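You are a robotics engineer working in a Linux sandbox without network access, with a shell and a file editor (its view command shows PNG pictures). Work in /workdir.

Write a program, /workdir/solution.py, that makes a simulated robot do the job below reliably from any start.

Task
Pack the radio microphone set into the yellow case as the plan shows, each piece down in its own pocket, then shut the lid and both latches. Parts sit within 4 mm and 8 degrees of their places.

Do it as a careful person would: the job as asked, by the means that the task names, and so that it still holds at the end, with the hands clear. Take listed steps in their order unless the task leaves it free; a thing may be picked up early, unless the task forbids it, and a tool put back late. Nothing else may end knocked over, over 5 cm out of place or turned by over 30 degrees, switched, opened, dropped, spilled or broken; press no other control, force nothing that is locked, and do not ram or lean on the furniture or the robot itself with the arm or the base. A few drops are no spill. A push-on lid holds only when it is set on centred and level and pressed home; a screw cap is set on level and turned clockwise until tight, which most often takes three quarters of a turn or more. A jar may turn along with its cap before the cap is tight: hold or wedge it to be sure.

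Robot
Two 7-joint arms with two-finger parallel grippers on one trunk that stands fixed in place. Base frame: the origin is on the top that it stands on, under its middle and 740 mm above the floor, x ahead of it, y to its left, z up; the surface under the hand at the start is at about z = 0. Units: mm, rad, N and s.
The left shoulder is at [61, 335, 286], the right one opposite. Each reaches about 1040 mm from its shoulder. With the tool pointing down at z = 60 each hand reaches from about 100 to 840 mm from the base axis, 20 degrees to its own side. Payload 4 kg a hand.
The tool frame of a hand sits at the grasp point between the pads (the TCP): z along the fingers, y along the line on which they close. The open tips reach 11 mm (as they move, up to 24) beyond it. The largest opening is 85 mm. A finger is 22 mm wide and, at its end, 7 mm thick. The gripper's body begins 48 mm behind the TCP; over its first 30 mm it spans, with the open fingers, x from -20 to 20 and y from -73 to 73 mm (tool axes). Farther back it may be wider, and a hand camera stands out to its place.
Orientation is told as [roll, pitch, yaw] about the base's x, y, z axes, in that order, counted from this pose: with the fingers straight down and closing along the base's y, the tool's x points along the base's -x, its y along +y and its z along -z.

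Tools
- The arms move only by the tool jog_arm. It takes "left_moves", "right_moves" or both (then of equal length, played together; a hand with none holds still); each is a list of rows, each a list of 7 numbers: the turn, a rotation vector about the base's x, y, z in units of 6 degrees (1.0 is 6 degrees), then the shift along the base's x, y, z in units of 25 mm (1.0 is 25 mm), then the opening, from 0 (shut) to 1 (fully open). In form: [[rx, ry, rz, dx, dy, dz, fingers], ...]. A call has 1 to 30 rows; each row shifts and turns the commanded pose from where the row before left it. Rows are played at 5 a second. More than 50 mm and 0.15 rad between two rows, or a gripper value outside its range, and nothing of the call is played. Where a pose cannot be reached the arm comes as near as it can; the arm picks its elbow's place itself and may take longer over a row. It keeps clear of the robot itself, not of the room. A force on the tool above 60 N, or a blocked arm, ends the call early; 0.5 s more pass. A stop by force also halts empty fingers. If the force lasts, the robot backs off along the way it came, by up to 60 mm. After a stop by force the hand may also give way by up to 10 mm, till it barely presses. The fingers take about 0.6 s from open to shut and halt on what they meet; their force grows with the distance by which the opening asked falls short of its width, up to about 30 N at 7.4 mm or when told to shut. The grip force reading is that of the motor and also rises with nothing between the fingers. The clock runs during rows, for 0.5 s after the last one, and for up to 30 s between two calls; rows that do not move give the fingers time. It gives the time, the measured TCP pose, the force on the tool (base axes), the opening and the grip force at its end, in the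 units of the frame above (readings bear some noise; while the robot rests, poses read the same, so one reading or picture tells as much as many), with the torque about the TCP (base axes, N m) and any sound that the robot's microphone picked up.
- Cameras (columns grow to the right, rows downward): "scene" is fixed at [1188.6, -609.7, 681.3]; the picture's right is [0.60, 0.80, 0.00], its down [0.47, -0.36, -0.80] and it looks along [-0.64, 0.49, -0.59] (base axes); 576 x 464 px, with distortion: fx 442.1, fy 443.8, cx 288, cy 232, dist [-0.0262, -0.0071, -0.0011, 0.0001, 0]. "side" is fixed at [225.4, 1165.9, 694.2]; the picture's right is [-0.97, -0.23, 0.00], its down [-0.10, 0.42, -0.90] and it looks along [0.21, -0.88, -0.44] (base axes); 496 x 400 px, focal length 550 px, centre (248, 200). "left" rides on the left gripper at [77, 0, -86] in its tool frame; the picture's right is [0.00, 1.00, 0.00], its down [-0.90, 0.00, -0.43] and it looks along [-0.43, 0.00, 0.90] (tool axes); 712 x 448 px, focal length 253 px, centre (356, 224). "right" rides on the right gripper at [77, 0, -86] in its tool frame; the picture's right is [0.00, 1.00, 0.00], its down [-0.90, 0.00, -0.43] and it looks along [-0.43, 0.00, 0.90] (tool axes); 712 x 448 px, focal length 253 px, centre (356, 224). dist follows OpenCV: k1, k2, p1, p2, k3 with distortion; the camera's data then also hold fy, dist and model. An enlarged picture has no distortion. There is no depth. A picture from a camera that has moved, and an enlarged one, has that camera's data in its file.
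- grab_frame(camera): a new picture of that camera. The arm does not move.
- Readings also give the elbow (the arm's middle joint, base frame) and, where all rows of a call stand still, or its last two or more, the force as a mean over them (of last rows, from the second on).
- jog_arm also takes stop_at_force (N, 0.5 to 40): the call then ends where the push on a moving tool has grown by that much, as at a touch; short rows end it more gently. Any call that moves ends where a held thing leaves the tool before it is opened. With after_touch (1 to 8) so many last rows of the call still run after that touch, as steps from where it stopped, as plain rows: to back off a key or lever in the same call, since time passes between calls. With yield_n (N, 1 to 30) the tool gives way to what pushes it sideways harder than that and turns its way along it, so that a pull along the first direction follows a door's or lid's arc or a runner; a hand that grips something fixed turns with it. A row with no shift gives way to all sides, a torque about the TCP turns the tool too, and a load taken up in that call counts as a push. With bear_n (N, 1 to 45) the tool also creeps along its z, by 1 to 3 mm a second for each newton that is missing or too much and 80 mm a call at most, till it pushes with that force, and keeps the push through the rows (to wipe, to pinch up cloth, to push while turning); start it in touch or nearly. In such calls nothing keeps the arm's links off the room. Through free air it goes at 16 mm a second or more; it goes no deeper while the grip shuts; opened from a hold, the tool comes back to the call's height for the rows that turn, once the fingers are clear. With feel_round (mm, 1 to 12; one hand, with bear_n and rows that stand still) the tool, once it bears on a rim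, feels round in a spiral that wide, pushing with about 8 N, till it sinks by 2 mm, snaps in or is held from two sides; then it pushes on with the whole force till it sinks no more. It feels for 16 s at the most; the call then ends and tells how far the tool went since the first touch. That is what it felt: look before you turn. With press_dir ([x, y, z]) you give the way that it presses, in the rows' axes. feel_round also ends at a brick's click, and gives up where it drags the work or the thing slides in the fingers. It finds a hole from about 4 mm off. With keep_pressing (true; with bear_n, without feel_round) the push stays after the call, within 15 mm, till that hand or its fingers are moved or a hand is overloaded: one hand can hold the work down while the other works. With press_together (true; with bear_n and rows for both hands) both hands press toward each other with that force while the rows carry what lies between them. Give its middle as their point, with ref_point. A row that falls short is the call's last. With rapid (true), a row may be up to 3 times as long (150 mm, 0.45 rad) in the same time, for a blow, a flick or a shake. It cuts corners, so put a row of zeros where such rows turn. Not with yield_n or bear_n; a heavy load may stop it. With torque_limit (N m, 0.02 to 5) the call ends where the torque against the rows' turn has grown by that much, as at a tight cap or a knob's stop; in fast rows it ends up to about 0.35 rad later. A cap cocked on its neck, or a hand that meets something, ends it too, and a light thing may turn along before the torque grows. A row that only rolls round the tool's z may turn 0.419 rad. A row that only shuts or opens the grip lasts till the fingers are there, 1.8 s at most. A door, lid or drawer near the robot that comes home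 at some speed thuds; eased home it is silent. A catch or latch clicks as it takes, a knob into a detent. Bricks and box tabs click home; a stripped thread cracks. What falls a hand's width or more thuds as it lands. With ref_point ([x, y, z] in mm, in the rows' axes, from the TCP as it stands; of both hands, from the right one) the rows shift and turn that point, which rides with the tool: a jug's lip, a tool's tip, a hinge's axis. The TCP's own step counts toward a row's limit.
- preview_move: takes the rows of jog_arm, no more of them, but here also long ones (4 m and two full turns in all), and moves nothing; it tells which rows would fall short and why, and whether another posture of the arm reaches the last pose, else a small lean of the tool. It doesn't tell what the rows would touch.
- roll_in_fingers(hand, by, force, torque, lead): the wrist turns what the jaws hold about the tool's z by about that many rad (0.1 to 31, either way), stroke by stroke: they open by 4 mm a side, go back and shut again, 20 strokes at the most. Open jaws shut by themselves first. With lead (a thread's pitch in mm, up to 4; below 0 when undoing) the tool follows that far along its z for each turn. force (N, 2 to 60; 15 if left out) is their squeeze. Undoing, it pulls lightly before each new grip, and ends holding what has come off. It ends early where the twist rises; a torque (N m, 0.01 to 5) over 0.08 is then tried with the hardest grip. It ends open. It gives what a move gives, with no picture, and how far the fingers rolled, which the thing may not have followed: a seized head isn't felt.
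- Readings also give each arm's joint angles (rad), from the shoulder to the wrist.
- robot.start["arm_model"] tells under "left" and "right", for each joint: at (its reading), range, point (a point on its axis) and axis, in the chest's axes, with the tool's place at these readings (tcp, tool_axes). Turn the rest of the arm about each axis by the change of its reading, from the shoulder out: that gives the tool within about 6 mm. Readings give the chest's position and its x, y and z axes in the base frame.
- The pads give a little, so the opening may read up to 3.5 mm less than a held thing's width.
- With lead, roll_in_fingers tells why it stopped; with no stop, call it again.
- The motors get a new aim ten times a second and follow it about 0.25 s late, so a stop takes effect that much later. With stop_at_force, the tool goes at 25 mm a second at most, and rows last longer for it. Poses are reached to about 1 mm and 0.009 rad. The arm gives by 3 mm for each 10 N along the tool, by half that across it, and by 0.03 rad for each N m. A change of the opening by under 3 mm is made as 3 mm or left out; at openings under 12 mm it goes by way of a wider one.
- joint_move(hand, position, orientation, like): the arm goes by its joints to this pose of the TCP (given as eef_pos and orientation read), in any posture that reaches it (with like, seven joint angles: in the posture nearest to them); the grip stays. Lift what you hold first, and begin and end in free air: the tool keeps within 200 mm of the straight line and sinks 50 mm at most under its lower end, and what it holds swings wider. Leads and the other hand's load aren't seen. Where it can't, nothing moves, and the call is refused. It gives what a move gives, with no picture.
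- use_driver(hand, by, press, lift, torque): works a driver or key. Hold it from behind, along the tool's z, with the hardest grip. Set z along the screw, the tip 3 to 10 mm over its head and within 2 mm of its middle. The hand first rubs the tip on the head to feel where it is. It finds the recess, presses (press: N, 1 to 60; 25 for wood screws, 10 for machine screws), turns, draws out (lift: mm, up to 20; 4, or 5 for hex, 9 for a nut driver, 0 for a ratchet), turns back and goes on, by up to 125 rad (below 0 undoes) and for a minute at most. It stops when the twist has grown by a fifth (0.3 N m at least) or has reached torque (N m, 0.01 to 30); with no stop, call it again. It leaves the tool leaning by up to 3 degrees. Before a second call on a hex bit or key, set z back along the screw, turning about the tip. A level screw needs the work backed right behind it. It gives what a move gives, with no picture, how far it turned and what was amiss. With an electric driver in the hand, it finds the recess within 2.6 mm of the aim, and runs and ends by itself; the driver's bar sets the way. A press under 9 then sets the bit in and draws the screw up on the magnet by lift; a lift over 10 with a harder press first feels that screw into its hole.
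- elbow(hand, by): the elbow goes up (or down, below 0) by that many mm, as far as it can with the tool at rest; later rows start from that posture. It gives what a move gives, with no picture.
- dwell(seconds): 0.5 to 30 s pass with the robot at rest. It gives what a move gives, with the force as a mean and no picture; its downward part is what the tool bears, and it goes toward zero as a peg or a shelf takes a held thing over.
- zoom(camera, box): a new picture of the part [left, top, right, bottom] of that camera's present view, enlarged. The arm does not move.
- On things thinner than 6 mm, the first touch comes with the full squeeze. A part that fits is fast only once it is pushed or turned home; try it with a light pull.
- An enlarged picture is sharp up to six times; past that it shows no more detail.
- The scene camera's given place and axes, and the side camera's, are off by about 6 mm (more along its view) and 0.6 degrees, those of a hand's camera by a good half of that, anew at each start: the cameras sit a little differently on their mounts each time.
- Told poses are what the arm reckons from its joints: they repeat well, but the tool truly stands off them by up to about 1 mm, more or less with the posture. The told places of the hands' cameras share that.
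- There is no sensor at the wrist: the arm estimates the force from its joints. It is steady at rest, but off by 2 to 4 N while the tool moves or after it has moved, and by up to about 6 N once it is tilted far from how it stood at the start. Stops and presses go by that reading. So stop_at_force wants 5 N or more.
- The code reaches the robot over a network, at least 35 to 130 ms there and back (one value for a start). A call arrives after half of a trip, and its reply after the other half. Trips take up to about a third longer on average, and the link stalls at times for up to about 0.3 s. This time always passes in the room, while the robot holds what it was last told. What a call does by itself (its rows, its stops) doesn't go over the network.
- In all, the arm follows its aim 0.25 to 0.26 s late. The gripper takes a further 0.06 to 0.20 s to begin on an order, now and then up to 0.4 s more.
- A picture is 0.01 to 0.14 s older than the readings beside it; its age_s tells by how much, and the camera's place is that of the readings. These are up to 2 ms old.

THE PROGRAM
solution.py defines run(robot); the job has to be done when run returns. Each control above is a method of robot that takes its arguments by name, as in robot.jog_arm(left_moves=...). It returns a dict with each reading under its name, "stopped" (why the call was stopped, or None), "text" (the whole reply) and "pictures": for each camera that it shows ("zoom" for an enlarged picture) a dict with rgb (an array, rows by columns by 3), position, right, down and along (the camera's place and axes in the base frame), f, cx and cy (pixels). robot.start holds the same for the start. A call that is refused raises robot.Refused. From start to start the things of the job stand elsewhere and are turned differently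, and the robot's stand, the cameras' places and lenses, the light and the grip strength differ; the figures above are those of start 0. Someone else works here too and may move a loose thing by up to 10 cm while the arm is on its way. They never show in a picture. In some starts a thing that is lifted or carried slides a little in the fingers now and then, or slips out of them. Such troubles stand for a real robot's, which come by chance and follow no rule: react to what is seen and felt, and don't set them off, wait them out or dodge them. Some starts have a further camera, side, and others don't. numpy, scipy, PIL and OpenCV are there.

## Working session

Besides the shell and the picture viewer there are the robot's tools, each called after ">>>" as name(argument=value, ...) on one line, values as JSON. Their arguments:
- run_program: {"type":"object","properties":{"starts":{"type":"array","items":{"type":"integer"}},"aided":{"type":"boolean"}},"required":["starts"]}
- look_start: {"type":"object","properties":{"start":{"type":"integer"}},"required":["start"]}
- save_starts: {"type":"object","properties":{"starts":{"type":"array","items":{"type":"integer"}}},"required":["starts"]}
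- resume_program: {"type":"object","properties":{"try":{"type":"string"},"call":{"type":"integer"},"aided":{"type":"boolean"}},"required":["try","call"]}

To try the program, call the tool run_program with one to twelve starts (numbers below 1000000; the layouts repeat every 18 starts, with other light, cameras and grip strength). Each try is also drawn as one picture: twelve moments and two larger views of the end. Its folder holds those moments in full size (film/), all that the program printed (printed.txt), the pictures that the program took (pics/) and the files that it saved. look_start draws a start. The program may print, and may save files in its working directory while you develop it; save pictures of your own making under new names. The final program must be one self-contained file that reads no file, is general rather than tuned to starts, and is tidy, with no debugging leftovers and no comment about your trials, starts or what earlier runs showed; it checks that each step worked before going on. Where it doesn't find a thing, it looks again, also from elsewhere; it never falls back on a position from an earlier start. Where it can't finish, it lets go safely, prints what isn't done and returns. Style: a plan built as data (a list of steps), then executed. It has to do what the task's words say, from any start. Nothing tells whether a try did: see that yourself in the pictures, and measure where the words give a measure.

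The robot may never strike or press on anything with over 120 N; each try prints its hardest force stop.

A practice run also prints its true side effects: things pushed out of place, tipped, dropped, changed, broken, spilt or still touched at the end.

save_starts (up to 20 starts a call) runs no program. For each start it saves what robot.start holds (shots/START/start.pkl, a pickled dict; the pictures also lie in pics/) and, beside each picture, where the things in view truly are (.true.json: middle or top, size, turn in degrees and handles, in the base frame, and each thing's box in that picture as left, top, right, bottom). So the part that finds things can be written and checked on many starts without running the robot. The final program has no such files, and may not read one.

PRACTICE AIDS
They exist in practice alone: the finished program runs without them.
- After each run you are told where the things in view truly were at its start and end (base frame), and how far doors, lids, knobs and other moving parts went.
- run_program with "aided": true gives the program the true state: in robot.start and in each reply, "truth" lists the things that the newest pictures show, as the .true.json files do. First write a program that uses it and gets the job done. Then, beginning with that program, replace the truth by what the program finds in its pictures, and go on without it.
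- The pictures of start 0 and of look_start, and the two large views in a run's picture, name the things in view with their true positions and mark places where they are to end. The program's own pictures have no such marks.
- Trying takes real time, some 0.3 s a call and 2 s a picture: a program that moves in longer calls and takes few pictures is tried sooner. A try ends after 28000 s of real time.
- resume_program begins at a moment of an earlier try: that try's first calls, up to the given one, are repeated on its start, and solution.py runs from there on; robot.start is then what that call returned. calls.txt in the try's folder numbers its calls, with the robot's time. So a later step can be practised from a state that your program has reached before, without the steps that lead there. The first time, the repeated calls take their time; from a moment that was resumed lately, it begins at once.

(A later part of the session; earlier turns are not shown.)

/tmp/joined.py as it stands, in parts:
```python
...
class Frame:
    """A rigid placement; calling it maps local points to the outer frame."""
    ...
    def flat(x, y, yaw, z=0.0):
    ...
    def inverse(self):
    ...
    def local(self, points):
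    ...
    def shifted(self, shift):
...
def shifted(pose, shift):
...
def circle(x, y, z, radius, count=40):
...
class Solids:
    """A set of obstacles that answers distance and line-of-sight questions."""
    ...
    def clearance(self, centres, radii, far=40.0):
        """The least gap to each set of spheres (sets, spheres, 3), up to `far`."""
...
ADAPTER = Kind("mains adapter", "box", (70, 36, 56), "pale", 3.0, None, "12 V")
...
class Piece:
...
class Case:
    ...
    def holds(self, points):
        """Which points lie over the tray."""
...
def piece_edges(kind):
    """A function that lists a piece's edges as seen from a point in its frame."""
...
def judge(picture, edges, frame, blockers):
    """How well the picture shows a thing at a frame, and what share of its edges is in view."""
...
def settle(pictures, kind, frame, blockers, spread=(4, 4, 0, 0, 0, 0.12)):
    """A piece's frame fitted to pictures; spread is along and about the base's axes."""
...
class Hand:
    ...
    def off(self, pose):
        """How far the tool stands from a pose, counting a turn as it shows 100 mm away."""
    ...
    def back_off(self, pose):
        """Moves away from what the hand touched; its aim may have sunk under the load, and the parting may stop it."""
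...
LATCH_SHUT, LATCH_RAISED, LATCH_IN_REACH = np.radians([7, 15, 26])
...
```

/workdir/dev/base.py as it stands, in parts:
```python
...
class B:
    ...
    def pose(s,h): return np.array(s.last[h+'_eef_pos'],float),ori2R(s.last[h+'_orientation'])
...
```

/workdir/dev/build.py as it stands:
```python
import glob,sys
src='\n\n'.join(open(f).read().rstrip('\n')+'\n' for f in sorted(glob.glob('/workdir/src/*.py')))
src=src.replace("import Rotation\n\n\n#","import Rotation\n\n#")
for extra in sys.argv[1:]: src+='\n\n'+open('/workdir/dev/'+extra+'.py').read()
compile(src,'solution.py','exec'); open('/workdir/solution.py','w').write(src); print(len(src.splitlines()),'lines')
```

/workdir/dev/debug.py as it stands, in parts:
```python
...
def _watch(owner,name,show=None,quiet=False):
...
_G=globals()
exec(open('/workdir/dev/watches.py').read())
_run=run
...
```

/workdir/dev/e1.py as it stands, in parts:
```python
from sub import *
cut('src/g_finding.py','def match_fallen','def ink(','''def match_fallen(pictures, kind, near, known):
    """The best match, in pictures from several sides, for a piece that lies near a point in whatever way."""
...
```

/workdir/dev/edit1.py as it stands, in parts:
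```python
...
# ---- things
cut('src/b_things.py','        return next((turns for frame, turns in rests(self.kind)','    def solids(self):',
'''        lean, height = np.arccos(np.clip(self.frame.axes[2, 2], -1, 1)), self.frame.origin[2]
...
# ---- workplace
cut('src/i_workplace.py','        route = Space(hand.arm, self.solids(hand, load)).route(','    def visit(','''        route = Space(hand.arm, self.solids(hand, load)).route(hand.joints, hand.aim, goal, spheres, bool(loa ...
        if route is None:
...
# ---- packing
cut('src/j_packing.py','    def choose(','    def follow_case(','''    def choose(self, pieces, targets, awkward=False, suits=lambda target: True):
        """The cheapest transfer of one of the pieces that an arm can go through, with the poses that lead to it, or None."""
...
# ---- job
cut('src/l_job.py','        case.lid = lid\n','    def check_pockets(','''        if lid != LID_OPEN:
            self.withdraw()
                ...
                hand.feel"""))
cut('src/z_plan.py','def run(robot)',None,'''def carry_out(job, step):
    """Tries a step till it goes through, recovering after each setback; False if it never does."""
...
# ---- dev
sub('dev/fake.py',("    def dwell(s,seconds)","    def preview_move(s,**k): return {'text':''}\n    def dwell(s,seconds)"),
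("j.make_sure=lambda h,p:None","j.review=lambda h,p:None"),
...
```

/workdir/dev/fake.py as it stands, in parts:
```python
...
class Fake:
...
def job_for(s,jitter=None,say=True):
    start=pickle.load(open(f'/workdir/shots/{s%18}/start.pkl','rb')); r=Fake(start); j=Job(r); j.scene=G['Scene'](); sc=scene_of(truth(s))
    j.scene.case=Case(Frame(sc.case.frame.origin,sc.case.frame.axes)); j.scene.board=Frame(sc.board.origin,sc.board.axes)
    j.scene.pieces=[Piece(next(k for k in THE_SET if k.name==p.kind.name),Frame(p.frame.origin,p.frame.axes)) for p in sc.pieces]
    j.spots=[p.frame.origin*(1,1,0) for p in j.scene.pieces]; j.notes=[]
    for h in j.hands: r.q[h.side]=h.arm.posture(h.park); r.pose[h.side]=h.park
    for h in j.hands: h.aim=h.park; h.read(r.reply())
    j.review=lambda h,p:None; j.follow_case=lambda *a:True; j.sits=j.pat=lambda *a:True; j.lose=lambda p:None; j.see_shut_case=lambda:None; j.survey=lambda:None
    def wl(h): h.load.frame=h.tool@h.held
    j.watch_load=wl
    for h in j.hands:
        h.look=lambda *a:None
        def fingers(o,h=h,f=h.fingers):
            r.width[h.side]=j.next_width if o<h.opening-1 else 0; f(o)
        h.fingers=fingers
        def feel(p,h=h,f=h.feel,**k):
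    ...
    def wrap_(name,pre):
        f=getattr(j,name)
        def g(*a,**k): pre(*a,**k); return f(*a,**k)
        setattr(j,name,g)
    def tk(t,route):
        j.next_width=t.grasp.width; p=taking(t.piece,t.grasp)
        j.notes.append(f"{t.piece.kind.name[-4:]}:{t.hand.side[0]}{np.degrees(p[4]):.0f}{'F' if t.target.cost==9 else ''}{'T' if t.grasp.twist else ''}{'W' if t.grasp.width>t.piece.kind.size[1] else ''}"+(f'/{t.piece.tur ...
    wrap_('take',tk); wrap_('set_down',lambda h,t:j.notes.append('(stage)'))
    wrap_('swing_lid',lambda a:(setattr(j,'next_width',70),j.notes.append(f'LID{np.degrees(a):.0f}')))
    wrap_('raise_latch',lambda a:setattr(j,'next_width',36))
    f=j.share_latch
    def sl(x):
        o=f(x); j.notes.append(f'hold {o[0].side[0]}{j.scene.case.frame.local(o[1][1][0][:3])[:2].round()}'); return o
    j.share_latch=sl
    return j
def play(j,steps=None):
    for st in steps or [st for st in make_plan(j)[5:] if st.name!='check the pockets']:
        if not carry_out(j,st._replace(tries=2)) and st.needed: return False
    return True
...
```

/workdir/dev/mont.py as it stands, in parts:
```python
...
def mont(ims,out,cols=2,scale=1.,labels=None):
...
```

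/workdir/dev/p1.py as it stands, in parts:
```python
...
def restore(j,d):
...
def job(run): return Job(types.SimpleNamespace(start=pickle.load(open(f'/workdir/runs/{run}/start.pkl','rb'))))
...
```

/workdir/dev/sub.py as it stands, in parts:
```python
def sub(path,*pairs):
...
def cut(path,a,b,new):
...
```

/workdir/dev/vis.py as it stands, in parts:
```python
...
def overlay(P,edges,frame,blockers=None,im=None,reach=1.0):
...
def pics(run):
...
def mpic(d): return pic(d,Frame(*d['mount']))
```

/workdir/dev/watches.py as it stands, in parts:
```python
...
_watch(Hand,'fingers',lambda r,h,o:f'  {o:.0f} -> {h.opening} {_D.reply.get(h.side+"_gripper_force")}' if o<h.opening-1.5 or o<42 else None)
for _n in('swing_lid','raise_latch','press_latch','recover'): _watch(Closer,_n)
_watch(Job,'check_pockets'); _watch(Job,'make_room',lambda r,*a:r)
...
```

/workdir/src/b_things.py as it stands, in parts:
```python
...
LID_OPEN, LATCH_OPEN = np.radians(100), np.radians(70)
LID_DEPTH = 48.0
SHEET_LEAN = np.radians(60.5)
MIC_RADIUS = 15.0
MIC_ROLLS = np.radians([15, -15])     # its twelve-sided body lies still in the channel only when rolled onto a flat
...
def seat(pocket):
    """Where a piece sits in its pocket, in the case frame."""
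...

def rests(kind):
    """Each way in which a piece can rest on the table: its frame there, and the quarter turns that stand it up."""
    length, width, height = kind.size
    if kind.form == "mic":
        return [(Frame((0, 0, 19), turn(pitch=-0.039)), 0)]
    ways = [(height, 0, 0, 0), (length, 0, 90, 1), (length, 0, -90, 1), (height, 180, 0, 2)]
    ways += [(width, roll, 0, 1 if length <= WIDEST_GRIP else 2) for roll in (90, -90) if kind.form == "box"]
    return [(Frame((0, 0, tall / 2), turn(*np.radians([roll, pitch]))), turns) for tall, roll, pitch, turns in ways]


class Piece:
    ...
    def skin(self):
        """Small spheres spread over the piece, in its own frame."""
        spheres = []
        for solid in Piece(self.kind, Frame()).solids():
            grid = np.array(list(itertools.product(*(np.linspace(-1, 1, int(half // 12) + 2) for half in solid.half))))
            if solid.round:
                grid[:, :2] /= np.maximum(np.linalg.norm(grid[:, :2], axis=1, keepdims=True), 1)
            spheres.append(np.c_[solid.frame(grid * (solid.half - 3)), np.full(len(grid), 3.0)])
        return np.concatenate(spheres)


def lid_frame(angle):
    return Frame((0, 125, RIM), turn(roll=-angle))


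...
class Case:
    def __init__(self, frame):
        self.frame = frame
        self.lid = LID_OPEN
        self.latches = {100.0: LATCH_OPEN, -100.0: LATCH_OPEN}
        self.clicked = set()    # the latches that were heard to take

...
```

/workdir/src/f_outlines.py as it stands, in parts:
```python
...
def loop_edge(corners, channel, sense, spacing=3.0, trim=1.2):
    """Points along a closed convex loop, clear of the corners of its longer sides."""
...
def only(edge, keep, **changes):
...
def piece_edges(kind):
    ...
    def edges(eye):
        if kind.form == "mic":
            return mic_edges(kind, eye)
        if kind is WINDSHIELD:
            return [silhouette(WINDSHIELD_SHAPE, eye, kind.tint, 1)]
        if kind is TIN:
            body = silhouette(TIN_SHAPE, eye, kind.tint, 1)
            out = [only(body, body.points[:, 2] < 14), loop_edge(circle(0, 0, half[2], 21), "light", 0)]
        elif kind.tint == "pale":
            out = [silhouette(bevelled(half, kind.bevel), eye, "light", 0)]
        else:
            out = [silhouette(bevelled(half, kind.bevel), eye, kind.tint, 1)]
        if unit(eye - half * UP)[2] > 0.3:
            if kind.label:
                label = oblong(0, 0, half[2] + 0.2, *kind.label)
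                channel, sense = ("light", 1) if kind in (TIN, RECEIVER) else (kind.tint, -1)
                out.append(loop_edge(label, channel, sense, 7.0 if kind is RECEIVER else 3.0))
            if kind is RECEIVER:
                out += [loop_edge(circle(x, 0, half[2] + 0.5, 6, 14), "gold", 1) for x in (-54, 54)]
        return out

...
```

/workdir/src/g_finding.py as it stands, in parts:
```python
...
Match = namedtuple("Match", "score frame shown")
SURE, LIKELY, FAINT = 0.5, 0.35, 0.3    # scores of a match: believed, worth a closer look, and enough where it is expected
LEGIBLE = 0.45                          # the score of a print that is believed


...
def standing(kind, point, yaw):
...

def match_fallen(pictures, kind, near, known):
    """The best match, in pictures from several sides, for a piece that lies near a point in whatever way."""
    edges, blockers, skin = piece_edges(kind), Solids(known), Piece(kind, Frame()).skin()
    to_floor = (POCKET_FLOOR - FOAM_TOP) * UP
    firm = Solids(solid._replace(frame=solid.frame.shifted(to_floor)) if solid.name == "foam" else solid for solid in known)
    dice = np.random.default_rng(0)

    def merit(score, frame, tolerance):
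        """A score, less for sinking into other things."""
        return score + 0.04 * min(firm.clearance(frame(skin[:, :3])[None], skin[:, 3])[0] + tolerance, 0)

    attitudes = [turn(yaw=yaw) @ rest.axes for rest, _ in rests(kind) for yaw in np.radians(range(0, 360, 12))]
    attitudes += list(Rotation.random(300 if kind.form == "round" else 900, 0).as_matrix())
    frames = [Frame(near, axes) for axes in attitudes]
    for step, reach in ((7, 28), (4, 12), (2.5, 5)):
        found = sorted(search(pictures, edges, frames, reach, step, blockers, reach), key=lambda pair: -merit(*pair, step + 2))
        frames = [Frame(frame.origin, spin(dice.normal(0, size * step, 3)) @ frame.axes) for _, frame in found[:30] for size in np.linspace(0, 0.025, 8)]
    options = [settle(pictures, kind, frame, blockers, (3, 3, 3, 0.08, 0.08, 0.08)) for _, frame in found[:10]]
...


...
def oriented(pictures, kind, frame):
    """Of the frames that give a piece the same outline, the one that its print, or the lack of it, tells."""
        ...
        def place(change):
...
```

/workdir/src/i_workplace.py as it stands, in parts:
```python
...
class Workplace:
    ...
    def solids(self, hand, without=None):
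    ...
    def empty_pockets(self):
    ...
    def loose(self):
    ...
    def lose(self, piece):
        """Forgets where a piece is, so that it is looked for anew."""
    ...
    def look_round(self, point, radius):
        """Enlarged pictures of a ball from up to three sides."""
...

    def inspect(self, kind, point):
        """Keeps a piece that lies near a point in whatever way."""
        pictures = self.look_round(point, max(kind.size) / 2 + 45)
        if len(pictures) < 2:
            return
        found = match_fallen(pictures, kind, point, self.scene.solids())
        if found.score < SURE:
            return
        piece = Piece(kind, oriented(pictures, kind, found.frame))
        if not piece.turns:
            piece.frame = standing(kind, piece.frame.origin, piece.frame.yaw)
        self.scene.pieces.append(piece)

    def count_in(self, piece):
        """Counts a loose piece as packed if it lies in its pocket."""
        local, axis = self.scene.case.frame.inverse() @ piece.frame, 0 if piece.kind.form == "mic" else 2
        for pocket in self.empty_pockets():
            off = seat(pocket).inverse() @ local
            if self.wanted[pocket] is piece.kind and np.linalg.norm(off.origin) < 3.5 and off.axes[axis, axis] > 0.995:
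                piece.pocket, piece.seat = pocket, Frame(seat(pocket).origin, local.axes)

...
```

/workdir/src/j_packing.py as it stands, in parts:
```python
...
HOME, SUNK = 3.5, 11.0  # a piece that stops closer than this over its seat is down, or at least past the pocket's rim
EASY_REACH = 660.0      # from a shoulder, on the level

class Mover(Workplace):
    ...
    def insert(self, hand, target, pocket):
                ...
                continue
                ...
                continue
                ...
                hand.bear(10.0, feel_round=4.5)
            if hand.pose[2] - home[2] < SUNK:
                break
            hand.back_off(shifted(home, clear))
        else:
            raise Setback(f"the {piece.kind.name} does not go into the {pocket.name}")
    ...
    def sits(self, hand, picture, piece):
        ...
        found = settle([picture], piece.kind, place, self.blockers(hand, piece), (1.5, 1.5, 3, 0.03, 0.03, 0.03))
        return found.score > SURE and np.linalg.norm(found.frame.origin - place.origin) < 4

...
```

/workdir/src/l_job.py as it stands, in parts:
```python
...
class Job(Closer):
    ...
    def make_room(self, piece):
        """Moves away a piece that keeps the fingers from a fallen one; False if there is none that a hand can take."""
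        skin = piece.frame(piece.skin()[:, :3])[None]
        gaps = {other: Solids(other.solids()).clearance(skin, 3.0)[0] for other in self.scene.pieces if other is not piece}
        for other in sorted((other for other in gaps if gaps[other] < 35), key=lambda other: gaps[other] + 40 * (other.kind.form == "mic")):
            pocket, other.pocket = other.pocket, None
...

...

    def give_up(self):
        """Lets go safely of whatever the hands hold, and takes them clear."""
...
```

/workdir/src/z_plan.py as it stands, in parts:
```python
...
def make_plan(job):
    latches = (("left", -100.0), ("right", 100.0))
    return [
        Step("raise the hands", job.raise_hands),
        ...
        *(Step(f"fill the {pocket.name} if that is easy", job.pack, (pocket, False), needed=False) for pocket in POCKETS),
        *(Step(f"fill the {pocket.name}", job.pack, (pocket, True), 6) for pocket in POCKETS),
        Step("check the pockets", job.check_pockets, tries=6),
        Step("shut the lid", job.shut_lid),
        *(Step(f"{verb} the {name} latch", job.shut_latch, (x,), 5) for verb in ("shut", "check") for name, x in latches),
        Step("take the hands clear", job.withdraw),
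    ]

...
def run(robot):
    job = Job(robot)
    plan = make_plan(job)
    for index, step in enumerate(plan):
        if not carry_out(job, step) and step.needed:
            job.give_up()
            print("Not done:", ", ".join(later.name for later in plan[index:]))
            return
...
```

```bash
cd /workdir/dev && python - <<'E'
from sub import *
sub('src/f_outlines.py',('out = [only(body, body.points[:, 2] < 14), loop_edge(circle(0, 0, half[2], 21), "light", 0)]','out = [only(body, body.points[:, 2] < 12), loop_edge(circle(0, 0, half[2], 20.3), "light", 0)]'))
sub('src/b_things.py',('''def rests(kind):''','''def is_seated(frame, place):
    """Whether a piece that is seen at a frame lies at its place; lower than that it cannot be."""
    return np.linalg.norm(np.maximum(frame.origin - place.origin, (-np.inf, -np.inf, 0))) < 4


def rests(kind):'''))
sub('src/i_workplace.py',
('''            off = seat(pocket).inverse() @ local
            if self.wanted[pocket] is piece.kind and np.linalg.norm(off.origin) < 3.5 and off.axes[axis, axis] > 0.995:
                piece.pocket, piece.seat = pocket, Frame(seat(pocket).origin, local.axes)''',
'''            place = seat(pocket)
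            if self.wanted[pocket] is piece.kind and is_seated(local, place) and local.axes[:, axis] @ place.axes[:, axis] > 0.995:
                piece.pocket, piece.seat = pocket, Frame(place.origin, local.axes)'''),
('''        found = match_fallen(pictures, kind, point, self.scene.solids())
        if found.score < SURE:
            return
''','''        found = match_fallen(pictures, kind, point, self.scene.solids())
        if FAINT < found.score < BEYOND_DOUBT:
            found = max(found, match_fallen(pictures, kind, found.frame.origin, self.scene.solids()), key=lambda option: option.score)
        if found.score < (SURE + BEYOND_DOUBT) / 2:
            return
'''))
sub('src/g_finding.py',('''SURE, LIKELY, FAINT = 0.5, 0.35, 0.3    # scores of a match: believed, worth a closer look, and enough where it is expected
''','''SURE, LIKELY, FAINT = 0.5, 0.35, 0.3    # scores of a match: believed, worth a closer look, and enough where it is expected
BEYOND_DOUBT = 0.62                     # the score of a match that needs no second try, however the piece lies
'''))
sub('src/j_packing.py',
('''            if hand.pose[2] - home[2] < SUNK:
                break
            hand.back_off(shifted(home, clear))
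''','''            if hand.pose[2] - home[2] < SUNK and np.linalg.norm((hand.pose - home)[:2]) < ASTRAY:
                break
            hand.back_off(np.r_[hand.aim[:2], shifted(home, clear)[2:]])
'''),
('''EASY_REACH =''','''ASTRAY = 6.5            # a hand that has sunk farther than this from its aim has tipped the piece over the rim
EASY_REACH ='''),
('found.score > SURE and np.linalg.norm(found.frame.origin - place.origin) < 4','found.score > SURE and is_seated(found.frame, place)'))
E
cat a6.py; grep -n "FALLEN" ../runs/021_start46/log.txt | cut -c1-220
```

```text
from p1 import *
import re,glob
for run,want in (('021_start41',(168,)),('021_start46',(94,101,111,116))):
    L=[l for l in open('/workdir/runs/'+run+'/log.txt') if 'match_fallen' in l]
    D=pics(run); j=job(run)
    for l in L:
        m=re.search(r'FALLEN #(\[.*?\]) (.*?) near \[(.*?)\] (\S+) .*?(err.*tilt \d+)?( cpu.*)?$',l.strip()); ix=eval(m[1]); kind=next(k for k in THE_SET if k.name==m[2]); near=np.array(m[3].split(),float)
        if ix[0] not in want: continue
        T=[t for i in ix for t in D[i]['truth'] if globals().get(NAMES.get(t['name'],'')) is kind]
        t=min(T,key=lambda t:np.linalg.norm(near-t['centre'])); restore(j,D[ix[-1]]); print(ix,near-t['centre'],t['centre'])
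        for _ in range(2):
            f=match_fallen([mpic(D[i]) for i in ix],kind,near,j.scene.solids()); near=f.frame.origin
            print('  ',round(f.score,2),round(f.shown,2),np.round(f.frame.origin-t['centre']).tolist(),round(np.degrees(np.arccos(np.clip(f.frame.axes[2,2],-1,1)))),t['tilt'],flush=True)
63:[139 241s] match_fallen   FALLEN #[32, 33, 34] red microphone near [ 445. -132.   75.] 0.77 shown 0.97 [ 460. -132.   67.] up [0.04 0.01 1.  ] err [1.4 0.1 0. ] 0.2 tilt 60 cpu 40.2
64:[139 241s] inspect   FALLEN -> red microphone turns 3 pocket None lean 2 err [1.4 0.1 0. ] 0.2 tilt 60 cpu 40.6
96:[222 398s] match_fallen   FALLEN #[43, 44, 45] windshield near [193.  38.  30.] 0.89 shown 1.00 [193.  39.  30.] up [ 0.   -0.01  1.  ] err [-0.2 -0.3 -0.2] -147.5 tilt 0 cpu 8.2
97:[222 398s] inspect   FALLEN -> windshield turns 0 pocket None lean 0 err [-0.2 -0.3  0. ] -147.5 tilt 0 cpu 8.5
112:[270 495s] match_fallen   FALLEN #[49, 50, 51] windshield near [333.  -4.  75.] 0.89 shown 0.99 [334.  -6.  64.] up [0.62 0.39 0.68] err [0.9 0.8 1. ] -4.1 tilt 48 cpu 9.3
113:[270 495s] inspect   FALLEN -> windshield turns 3 pocket None lean 47 err [0.9 0.8 1. ] -4.1 tilt 48 cpu 9.7
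126:[312 568s] match_fallen   FALLEN #[55, 56, 57] windshield near [192.  40.  30.] 0.88 shown 1.00 [193.  40.  31.] up [-0.   -0.01  1.  ] err [0.  0.5 1.4] -139.7 tilt 0 cpu 9.2
127:[312 568s] inspect   FALLEN -> windshield turns 0 pocket None lean 0 err [0.  0.5 0. ] -139.7 tilt 0 cpu 9.5
153:[399 723s] match_fallen   FALLEN #[65, 66, 67] windshield near [ 611. -181.   30.] 0.77 shown 0.98 [ 605. -177.   77.] up [-0.79 -0.6  -0.13] err [-0.3 -0.5 -0.3] -12.4 tilt 94 cpu 9.1
154:[399 723s] inspect   FALLEN -> windshield turns 3 pocket None lean 97 err [-0.3 -0.5 -0.3] -12.4 tilt 94 cpu 9.5
167:[442 805s] match_fallen   FALLEN #[71, 72, 73] windshield near [ 675. -283.   30.] 0.88 shown 0.91 [ 675. -283.   31.] up [0.   0.01 1.  ] err [ 0.6 -0.1  1. ] -97.5 tilt 0 cpu 9.2
168:[442 805s] inspect   FALLEN -> windshield turns 0 pocket None lean 0 err [ 0.6 -0.1  0. ] -97.5 tilt 0 cpu 9.6
201:[540 952s] match_fallen   FALLEN #[88, 89, 90] windshield near [ 671. -267.   30.] 0.89 shown 1.00 [ 672. -267.   31.] up [ 0. -0.  1.] err [0.8 0.7 1.2] 128.8 tilt 0 cpu 9.4
202:[540 952s] inspect   FALLEN -> windshield turns 0 pocket None lean 0 err [ 0.8  0.7 -0. ] 128.8 tilt 0 cpu 9.8
218:[590 1052s] match_fallen   FALLEN #[94, 95, 96] mains adapter near [421. -76.  75.] 0.43 shown 0.97 [ 380. -105.   87.] up [-0.58  0.07 -0.81] err [ 5.   5.4 10.7] 11.2 tilt 0 cpu 19.1
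219:[590 1052s] inspect   FALLEN -> windshield turns 0 pocket None lean 0 err [ 0.8  0.7 -0. ] 128.8 tilt 0 cpu 19.5
228:[620 1129s] match_fallen   FALLEN #[101, 102, 103] mains adapter near [413. -70.  75.] 0.00 shown 0.00 None up None  cpu 19.5
229:[620 1129s] inspect   FALLEN -> windshield turns 0 pocket None lean 0 err [ 0.8  0.7 -0. ] 128.8 tilt 0 cpu 19.9
236:[633 1174s] inspect   FALLEN -> windshield turns 0 pocket None lean 0 err [ 0.8  0.7 -0. ] 128.8 tilt 0 
247:[648 1204s] inspect   FALLEN -> windshield turns 0 pocket None lean 0 err [ 0.8  0.7 -0. ] 128.8 tilt 0 
252:[665 1235s] match_fallen   FALLEN #[111, 112, 113] mains adapter near [ 307. -110.   75.] 0.00 shown 0.00 None up None  cpu 20.4
253:[665 1235s] inspect   FALLEN -> windshield turns 0 pocket None lean 0 err [ 0.8  0.7 -0. ] 128.8 tilt 0 cpu 20.8
259:[690 1302s] match_fallen   FALLEN #[116, 117, 118] mains adapter near [372. -96.  75.] 0.51 shown 0.88 [ 375. -105.   88.] up [ 0.72  0.09 -0.69] err [-0.   5.3 12.5] -179.7 tilt 0 cpu 16.8
260:[690 1302s] inspect   FALLEN -> mains adapter turns 3 pocket None lean 134 err [-0.   5.3 12.5] -179.7 tilt 0 cpu 17.2
```

```bash
cd /workdir/dev && cat > a10.py <<'E'
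from p1 import *
run='021_start46'; D=pics(run); j=job(run); ix=[116,117,118]
t=[t for i in ix for t in D[i]['truth'] if t['name']=='mains adapter'][0]; print(t)
restore(j,D[ix[-1]]); f=Frame.flat(*t['centre'][:2],np.radians(t['yaw']),t['centre'][2]); B=Solids(j.scene.solids())
print([(p.kind.name,p.frame.origin.round(),bool(p.pocket)) for p in j.scene.pieces if j.scene.case.holds(p.frame.origin)])
P=[mpic(D[i]) for i in ix]
print([judge(p,piece_edges(ADAPTER),f,B)[::2] for p in P]); m=settle(P,ADAPTER,f,B,(3,3,3,.08,.08,.08)); print(m.score,m.frame.origin-f.origin)
skin=Piece(ADAPTER,Frame()).skin()
for s in j.scene.solids():
    c=Solids([s]).clearance(f(skin[:,:3])[None],skin[:,3])[0]
    if c<3: print(s.name,c)
t0=time.time(); r=match_fallen(P,ADAPTER,np.array([372,-96,75.]),j.scene.solids()); print(r.score,r.frame.origin-f.origin,r.frame.axes[2],time.time()-t0)
mont([overlay(p,piece_edges(ADAPTER),f,B) for p in P]+[overlay(p,piece_edges(ADAPTER),r.frame,B) for p in P],'/workdir/out/m.png',3,.75,[str(i) for i in ix*2])
E
python a10.py; sed -n '/^def search/,/^def [a-z_]*(.*):$/p' ../src/e_pictures.py | head -60; sed -n '/^def shift_scores/,/^def search/p' ../src/e_pictures.py
```

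```text
{'name': 'mains adapter', 'centre': [375.0, -110.0, 76.0], 'size': [70.0, 36.0, 56.0], 'yaw': 139.0, 'tilt': 0, 'foot_top_z': [48.0, 104.0]}
[('blue microphone', array([426., -10.,  54.]), True), ('red microphone', array([ 462., -132.,   67.]), False), ('windshield', array([333.,   6.,  56.]), True)]
[(np.float64(0.6956650543212891), 1.0), (np.float64(0.504532451360998), 0.6774193548387096), (np.float64(0.5121360052199591), 0.8172043010752689)]
0.9019398225144372 [1.73683401 0.60836385 0.50294868]
red microphone -14.500287
0.5043761249784787 [ 3.70084595  2.73778348 12.40362608] [-0.604259   -0.07748953 -0.79301099] 15.201467514038086
def search(pictures, edges, frames, reach, step, blockers=None, rise=0.0):
    """(score, frame), best first, for the shift of each frame that best lays a thing's edges on those of the pictures."""
    level = np.arange(-reach, reach + 1e-6, step)
    shifts, found = lattice(level, level, np.arange(-rise, rise + 1e-6, step)), []
    for frame in frames:
        scores = np.mean([shift_scores(picture, edges, frame, shifts, step, blockers) for picture in pictures], axis=0)
        found.append((scores.max(), frame.shifted(shifts[np.argmax(scores)])))
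    return sorted(found, key=lambda pair: -pair[0])


def locate(pictures, marks, around, reach, swing=np.pi, step=8.0):
def shift_scores(picture, edges, frame, shifts, step, blockers=None):
    """How well a thing's edges lie on the picture's after each of some shifts that are a step apart."""
    camera = picture.camera
    blur = np.clip(0.5 * step * picture.scale(frame.origin), 1, 8).round()
    total, count = np.zeros(len(shifts)), 0
    local = camera.inverse() @ frame
    for edge, points, _, normals in traced(picture, edges(frame.local(camera.origin)), local, blockers):
        pixels = picture.pixels(np.float32(local(points)) + np.float32(shifts @ camera.axes)[:, None])
        total += np.tanh(np.maximum(response(picture, edge, pixels, np.float32(normals), blur), 0)).sum(1)
        count += len(points)
    return total / (count + 8)


def search(pictures, edges, frames, reach, step, blockers=None, rise=0.0):
```

View /workdir/out/m.png

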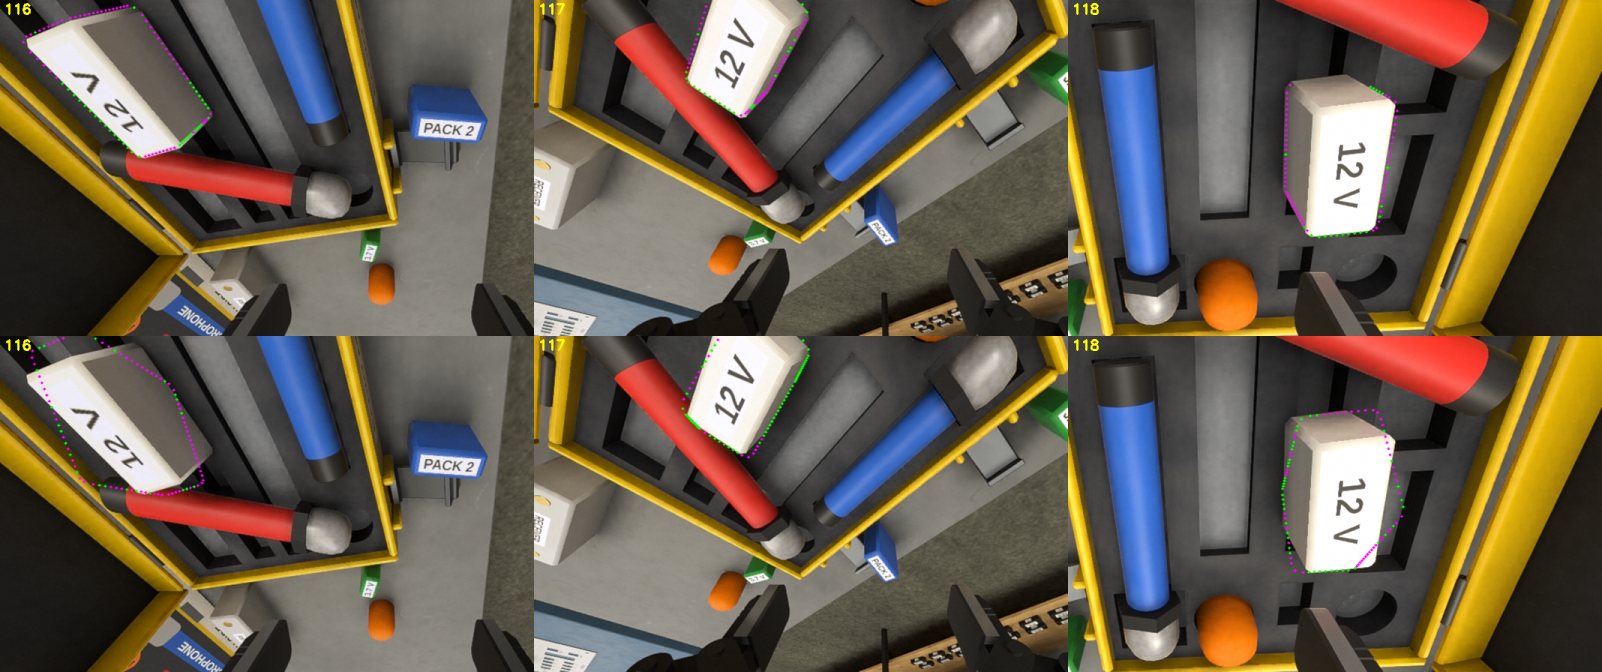

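```bash
cd /workdir/dev && python - <<'E'
from sub import *
sub('src/g_finding.py',
('def match_fallen(pictures, kind, near, known):','def match_fallen(pictures, kind, near, known, movable):'),
('''    firm = Solids(solid._replace(frame=solid.frame.shifted(to_floor)) if solid.name == "foam" else solid for solid in known)
''','''    firm = Solids(solid._replace(frame=solid.frame.shifted(to_floor)) if solid.name == "foam" else solid
                  for solid in known if solid.name not in movable)
'''),
('"""A score, less for sinking into other things."""','"""A score, less for sinking into things that it cannot have pushed aside."""'))
cut('src/i_workplace.py','    def inspect(self','    def count_in','''    def inspect(self, kind, point):
        """Keeps a piece that lies near a point in whatever way, and gives up on those that it has pushed aside."""
        pictures = self.look_round(point, max(kind.size) / 2 + 45)
        if len(pictures) < 2:
            return
        known, movable = self.scene.solids(), {other.kind.name for other in self.loose()} - {kind.name}
        found = match_fallen(pictures, kind, point, known, movable)
        if FAINT < found.score < BEYOND_DOUBT:
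            found = max(found, match_fallen(pictures, kind, found.frame.origin, known, movable), key=lambda option: option.score)
        if found.score < (SURE + BEYOND_DOUBT) / 2:
            return
        piece = Piece(kind, oriented(pictures, kind, found.frame))
        if not piece.turns:
            piece.frame = standing(kind, piece.frame.origin, piece.frame.yaw)
        for other in self.loose():
            if piece.gap(other) < -7:
                self.lose(other)
        self.scene.pieces.append(piece)

''')
sub('src/b_things.py',('''        return np.concatenate(spheres)

''','''        return np.concatenate(spheres)

    def gap(self, other):
        return Solids(other.solids()).clearance(self.frame(self.skin()[:, :3])[None], 3.0)[0]

'''))
sub('src/l_job.py',('''        skin = piece.frame(piece.skin()[:, :3])[None]
        gaps = {other: Solids(other.solids()).clearance(skin, 3.0)[0] for other in self.scene.pieces if other is not piece}
''','''        gaps = {other: piece.gap(other) for other in self.scene.pieces if other is not piece}
'''),
('''    def give_up(self):''','''    def undone(self):
        """What is not done of the job."""
        case = self.scene.case
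        return [*(f"the {pocket.name} is not filled" for pocket in self.empty_pockets()),
                *["the lid is not shut"] * (not case or case.lid > 0),
                *(f"the {name} latch is not shut" for name, x in LATCHES.items() if not case or x not in case.clicked)]

    def give_up(self):'''))
sub('src/b_things.py',('LID_DEPTH = 48.0\n','LID_DEPTH = 48.0\nLATCHES = {"left": -100.0, "right": 100.0}     # where they sit along the front\n'),
('self.latches = {100.0: LATCH_OPEN, -100.0: LATCH_OPEN}','self.latches = dict.fromkeys(LATCHES.values(), LATCH_OPEN)'))
sub('src/z_plan.py',('    latches = (("left", -100.0), ("right", 100.0))\n',''),('for name, x in latches','for name, x in LATCHES.items()'),
('(pocket, True), 6) for','(pocket, True), 6, needed=False) for'),
('''    plan = make_plan(job)
    for index, step in enumerate(plan):
''','''    for step in make_plan(job):
'''),
('''print("Not done:", ", ".join(later.name for later in plan[index:]))''','''print(f"Not done: could not {step.name}", *job.undone(), sep="; ")'''))
sub('dev/watches.py',
("for _n in('swing_lid','raise_latch','press_latch','recover'): _watch(Closer,_n)","""for _n in('swing_lid','raise_latch','press_latch','recover','shut_latch'): _watch(Closer,_n)
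_watch(Closer,'push_home',lambda r,s,h,t:f'latch {r} F {h.force} rise {h.pose[2]-t[2]:.1f} y {s.scene.case.frame.local(h.pose[:3])[1]:.1f}')
_watch(_G,'latch_angle',lambda r,p,c,x:f'#{p.index} {x} {r[0]:.2f} {np.degrees(r[1]):.0f}')
_watch(Workplace,'find_plan',lambda r,s:f'{s.scene.board.origin.round()} {np.degrees(s.scene.board.yaw):.1f}')
_watch(_G,'match_plan',lambda r,*a:f'  {r.score:.2f} {r.frame.origin.round()}')"""))
sub('dev/fake.py',("j.see_shut_case=lambda:None;","j.see_shut_case=lambda:None; j.see_latch=lambda x:j.scene.case.latches.__setitem__(x,j.true_latch[x]); j.true_latch={x:LATCH_OPEN for x in LATCHES.values()};"),
("wrap_('raise_latch',lambda a:setattr(j,'next_width',36))","wrap_('raise_latch',lambda a:(setattr(j,'next_width',36),j.true_latch.__setitem__(a,LATCH_RAISED))); wrap_('press_latch',lambda a:j.true_latch.__setitem__(a,0))"),
("make_plan(j)[5:]","make_plan(j)[6:]"))
sub('dev/a10.py',("j.scene.solids()); print(r.score","j.scene.solids(),{'red microphone'}); print(r.score"))
E
python a10.py | tail -1; grep -n "match_fallen" a5.py; time python fake.py "range(0,3)"
```

```text
0.9019559429821488 [1.73877363 0.60635265 0.5045494 ] [0.00186563 0.00418699 0.99998949] 14.3381929397583
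5:    run=r.split('/')[-1]; L=[l for l in open(r+'/log.txt') if 'match_fallen' in l]
13:        restore(j,D[ix[-1]]); f=match_fallen([mpic(D[i]) for i in ix],kind,near,j.scene.solids())
0 True hone:r-2 hone:l-2 ield:l0 ield:r0 pter:r0 iver:r0 cell:r0 cell:r-35 pack:r0 pack:r0 LID76  tin:l-12 (stage) LID100  tin:l12 LID0 hold r[-70.  40.] hold r[70. 40.] 723s cpu 82
1 True hone:r-14 hone:l-2 ield:r0 ield:r0 pter:r0  tin:r0 iver:r0 cell:l12 cell:r0 pack:r0 pack:r0 LID0 hold r[-70.  40.] hold r[70. 40.] 634s cpu 12
2 True hone:r-2 hone:l-2 ield:r0 ield:r0 pter:l0  tin:r0 iver:r0 cell:r0 cell:r0 pack:r0 pack:r0 LID0 hold r[-70.  40.] hold r[70. 40.] 657s cpu 14
real	1m48.715s
user	1m48.597s
sys	0m0.060s
```

```bash
cd /workdir && python dev/build.py debug
```

```text
2542 lines
```

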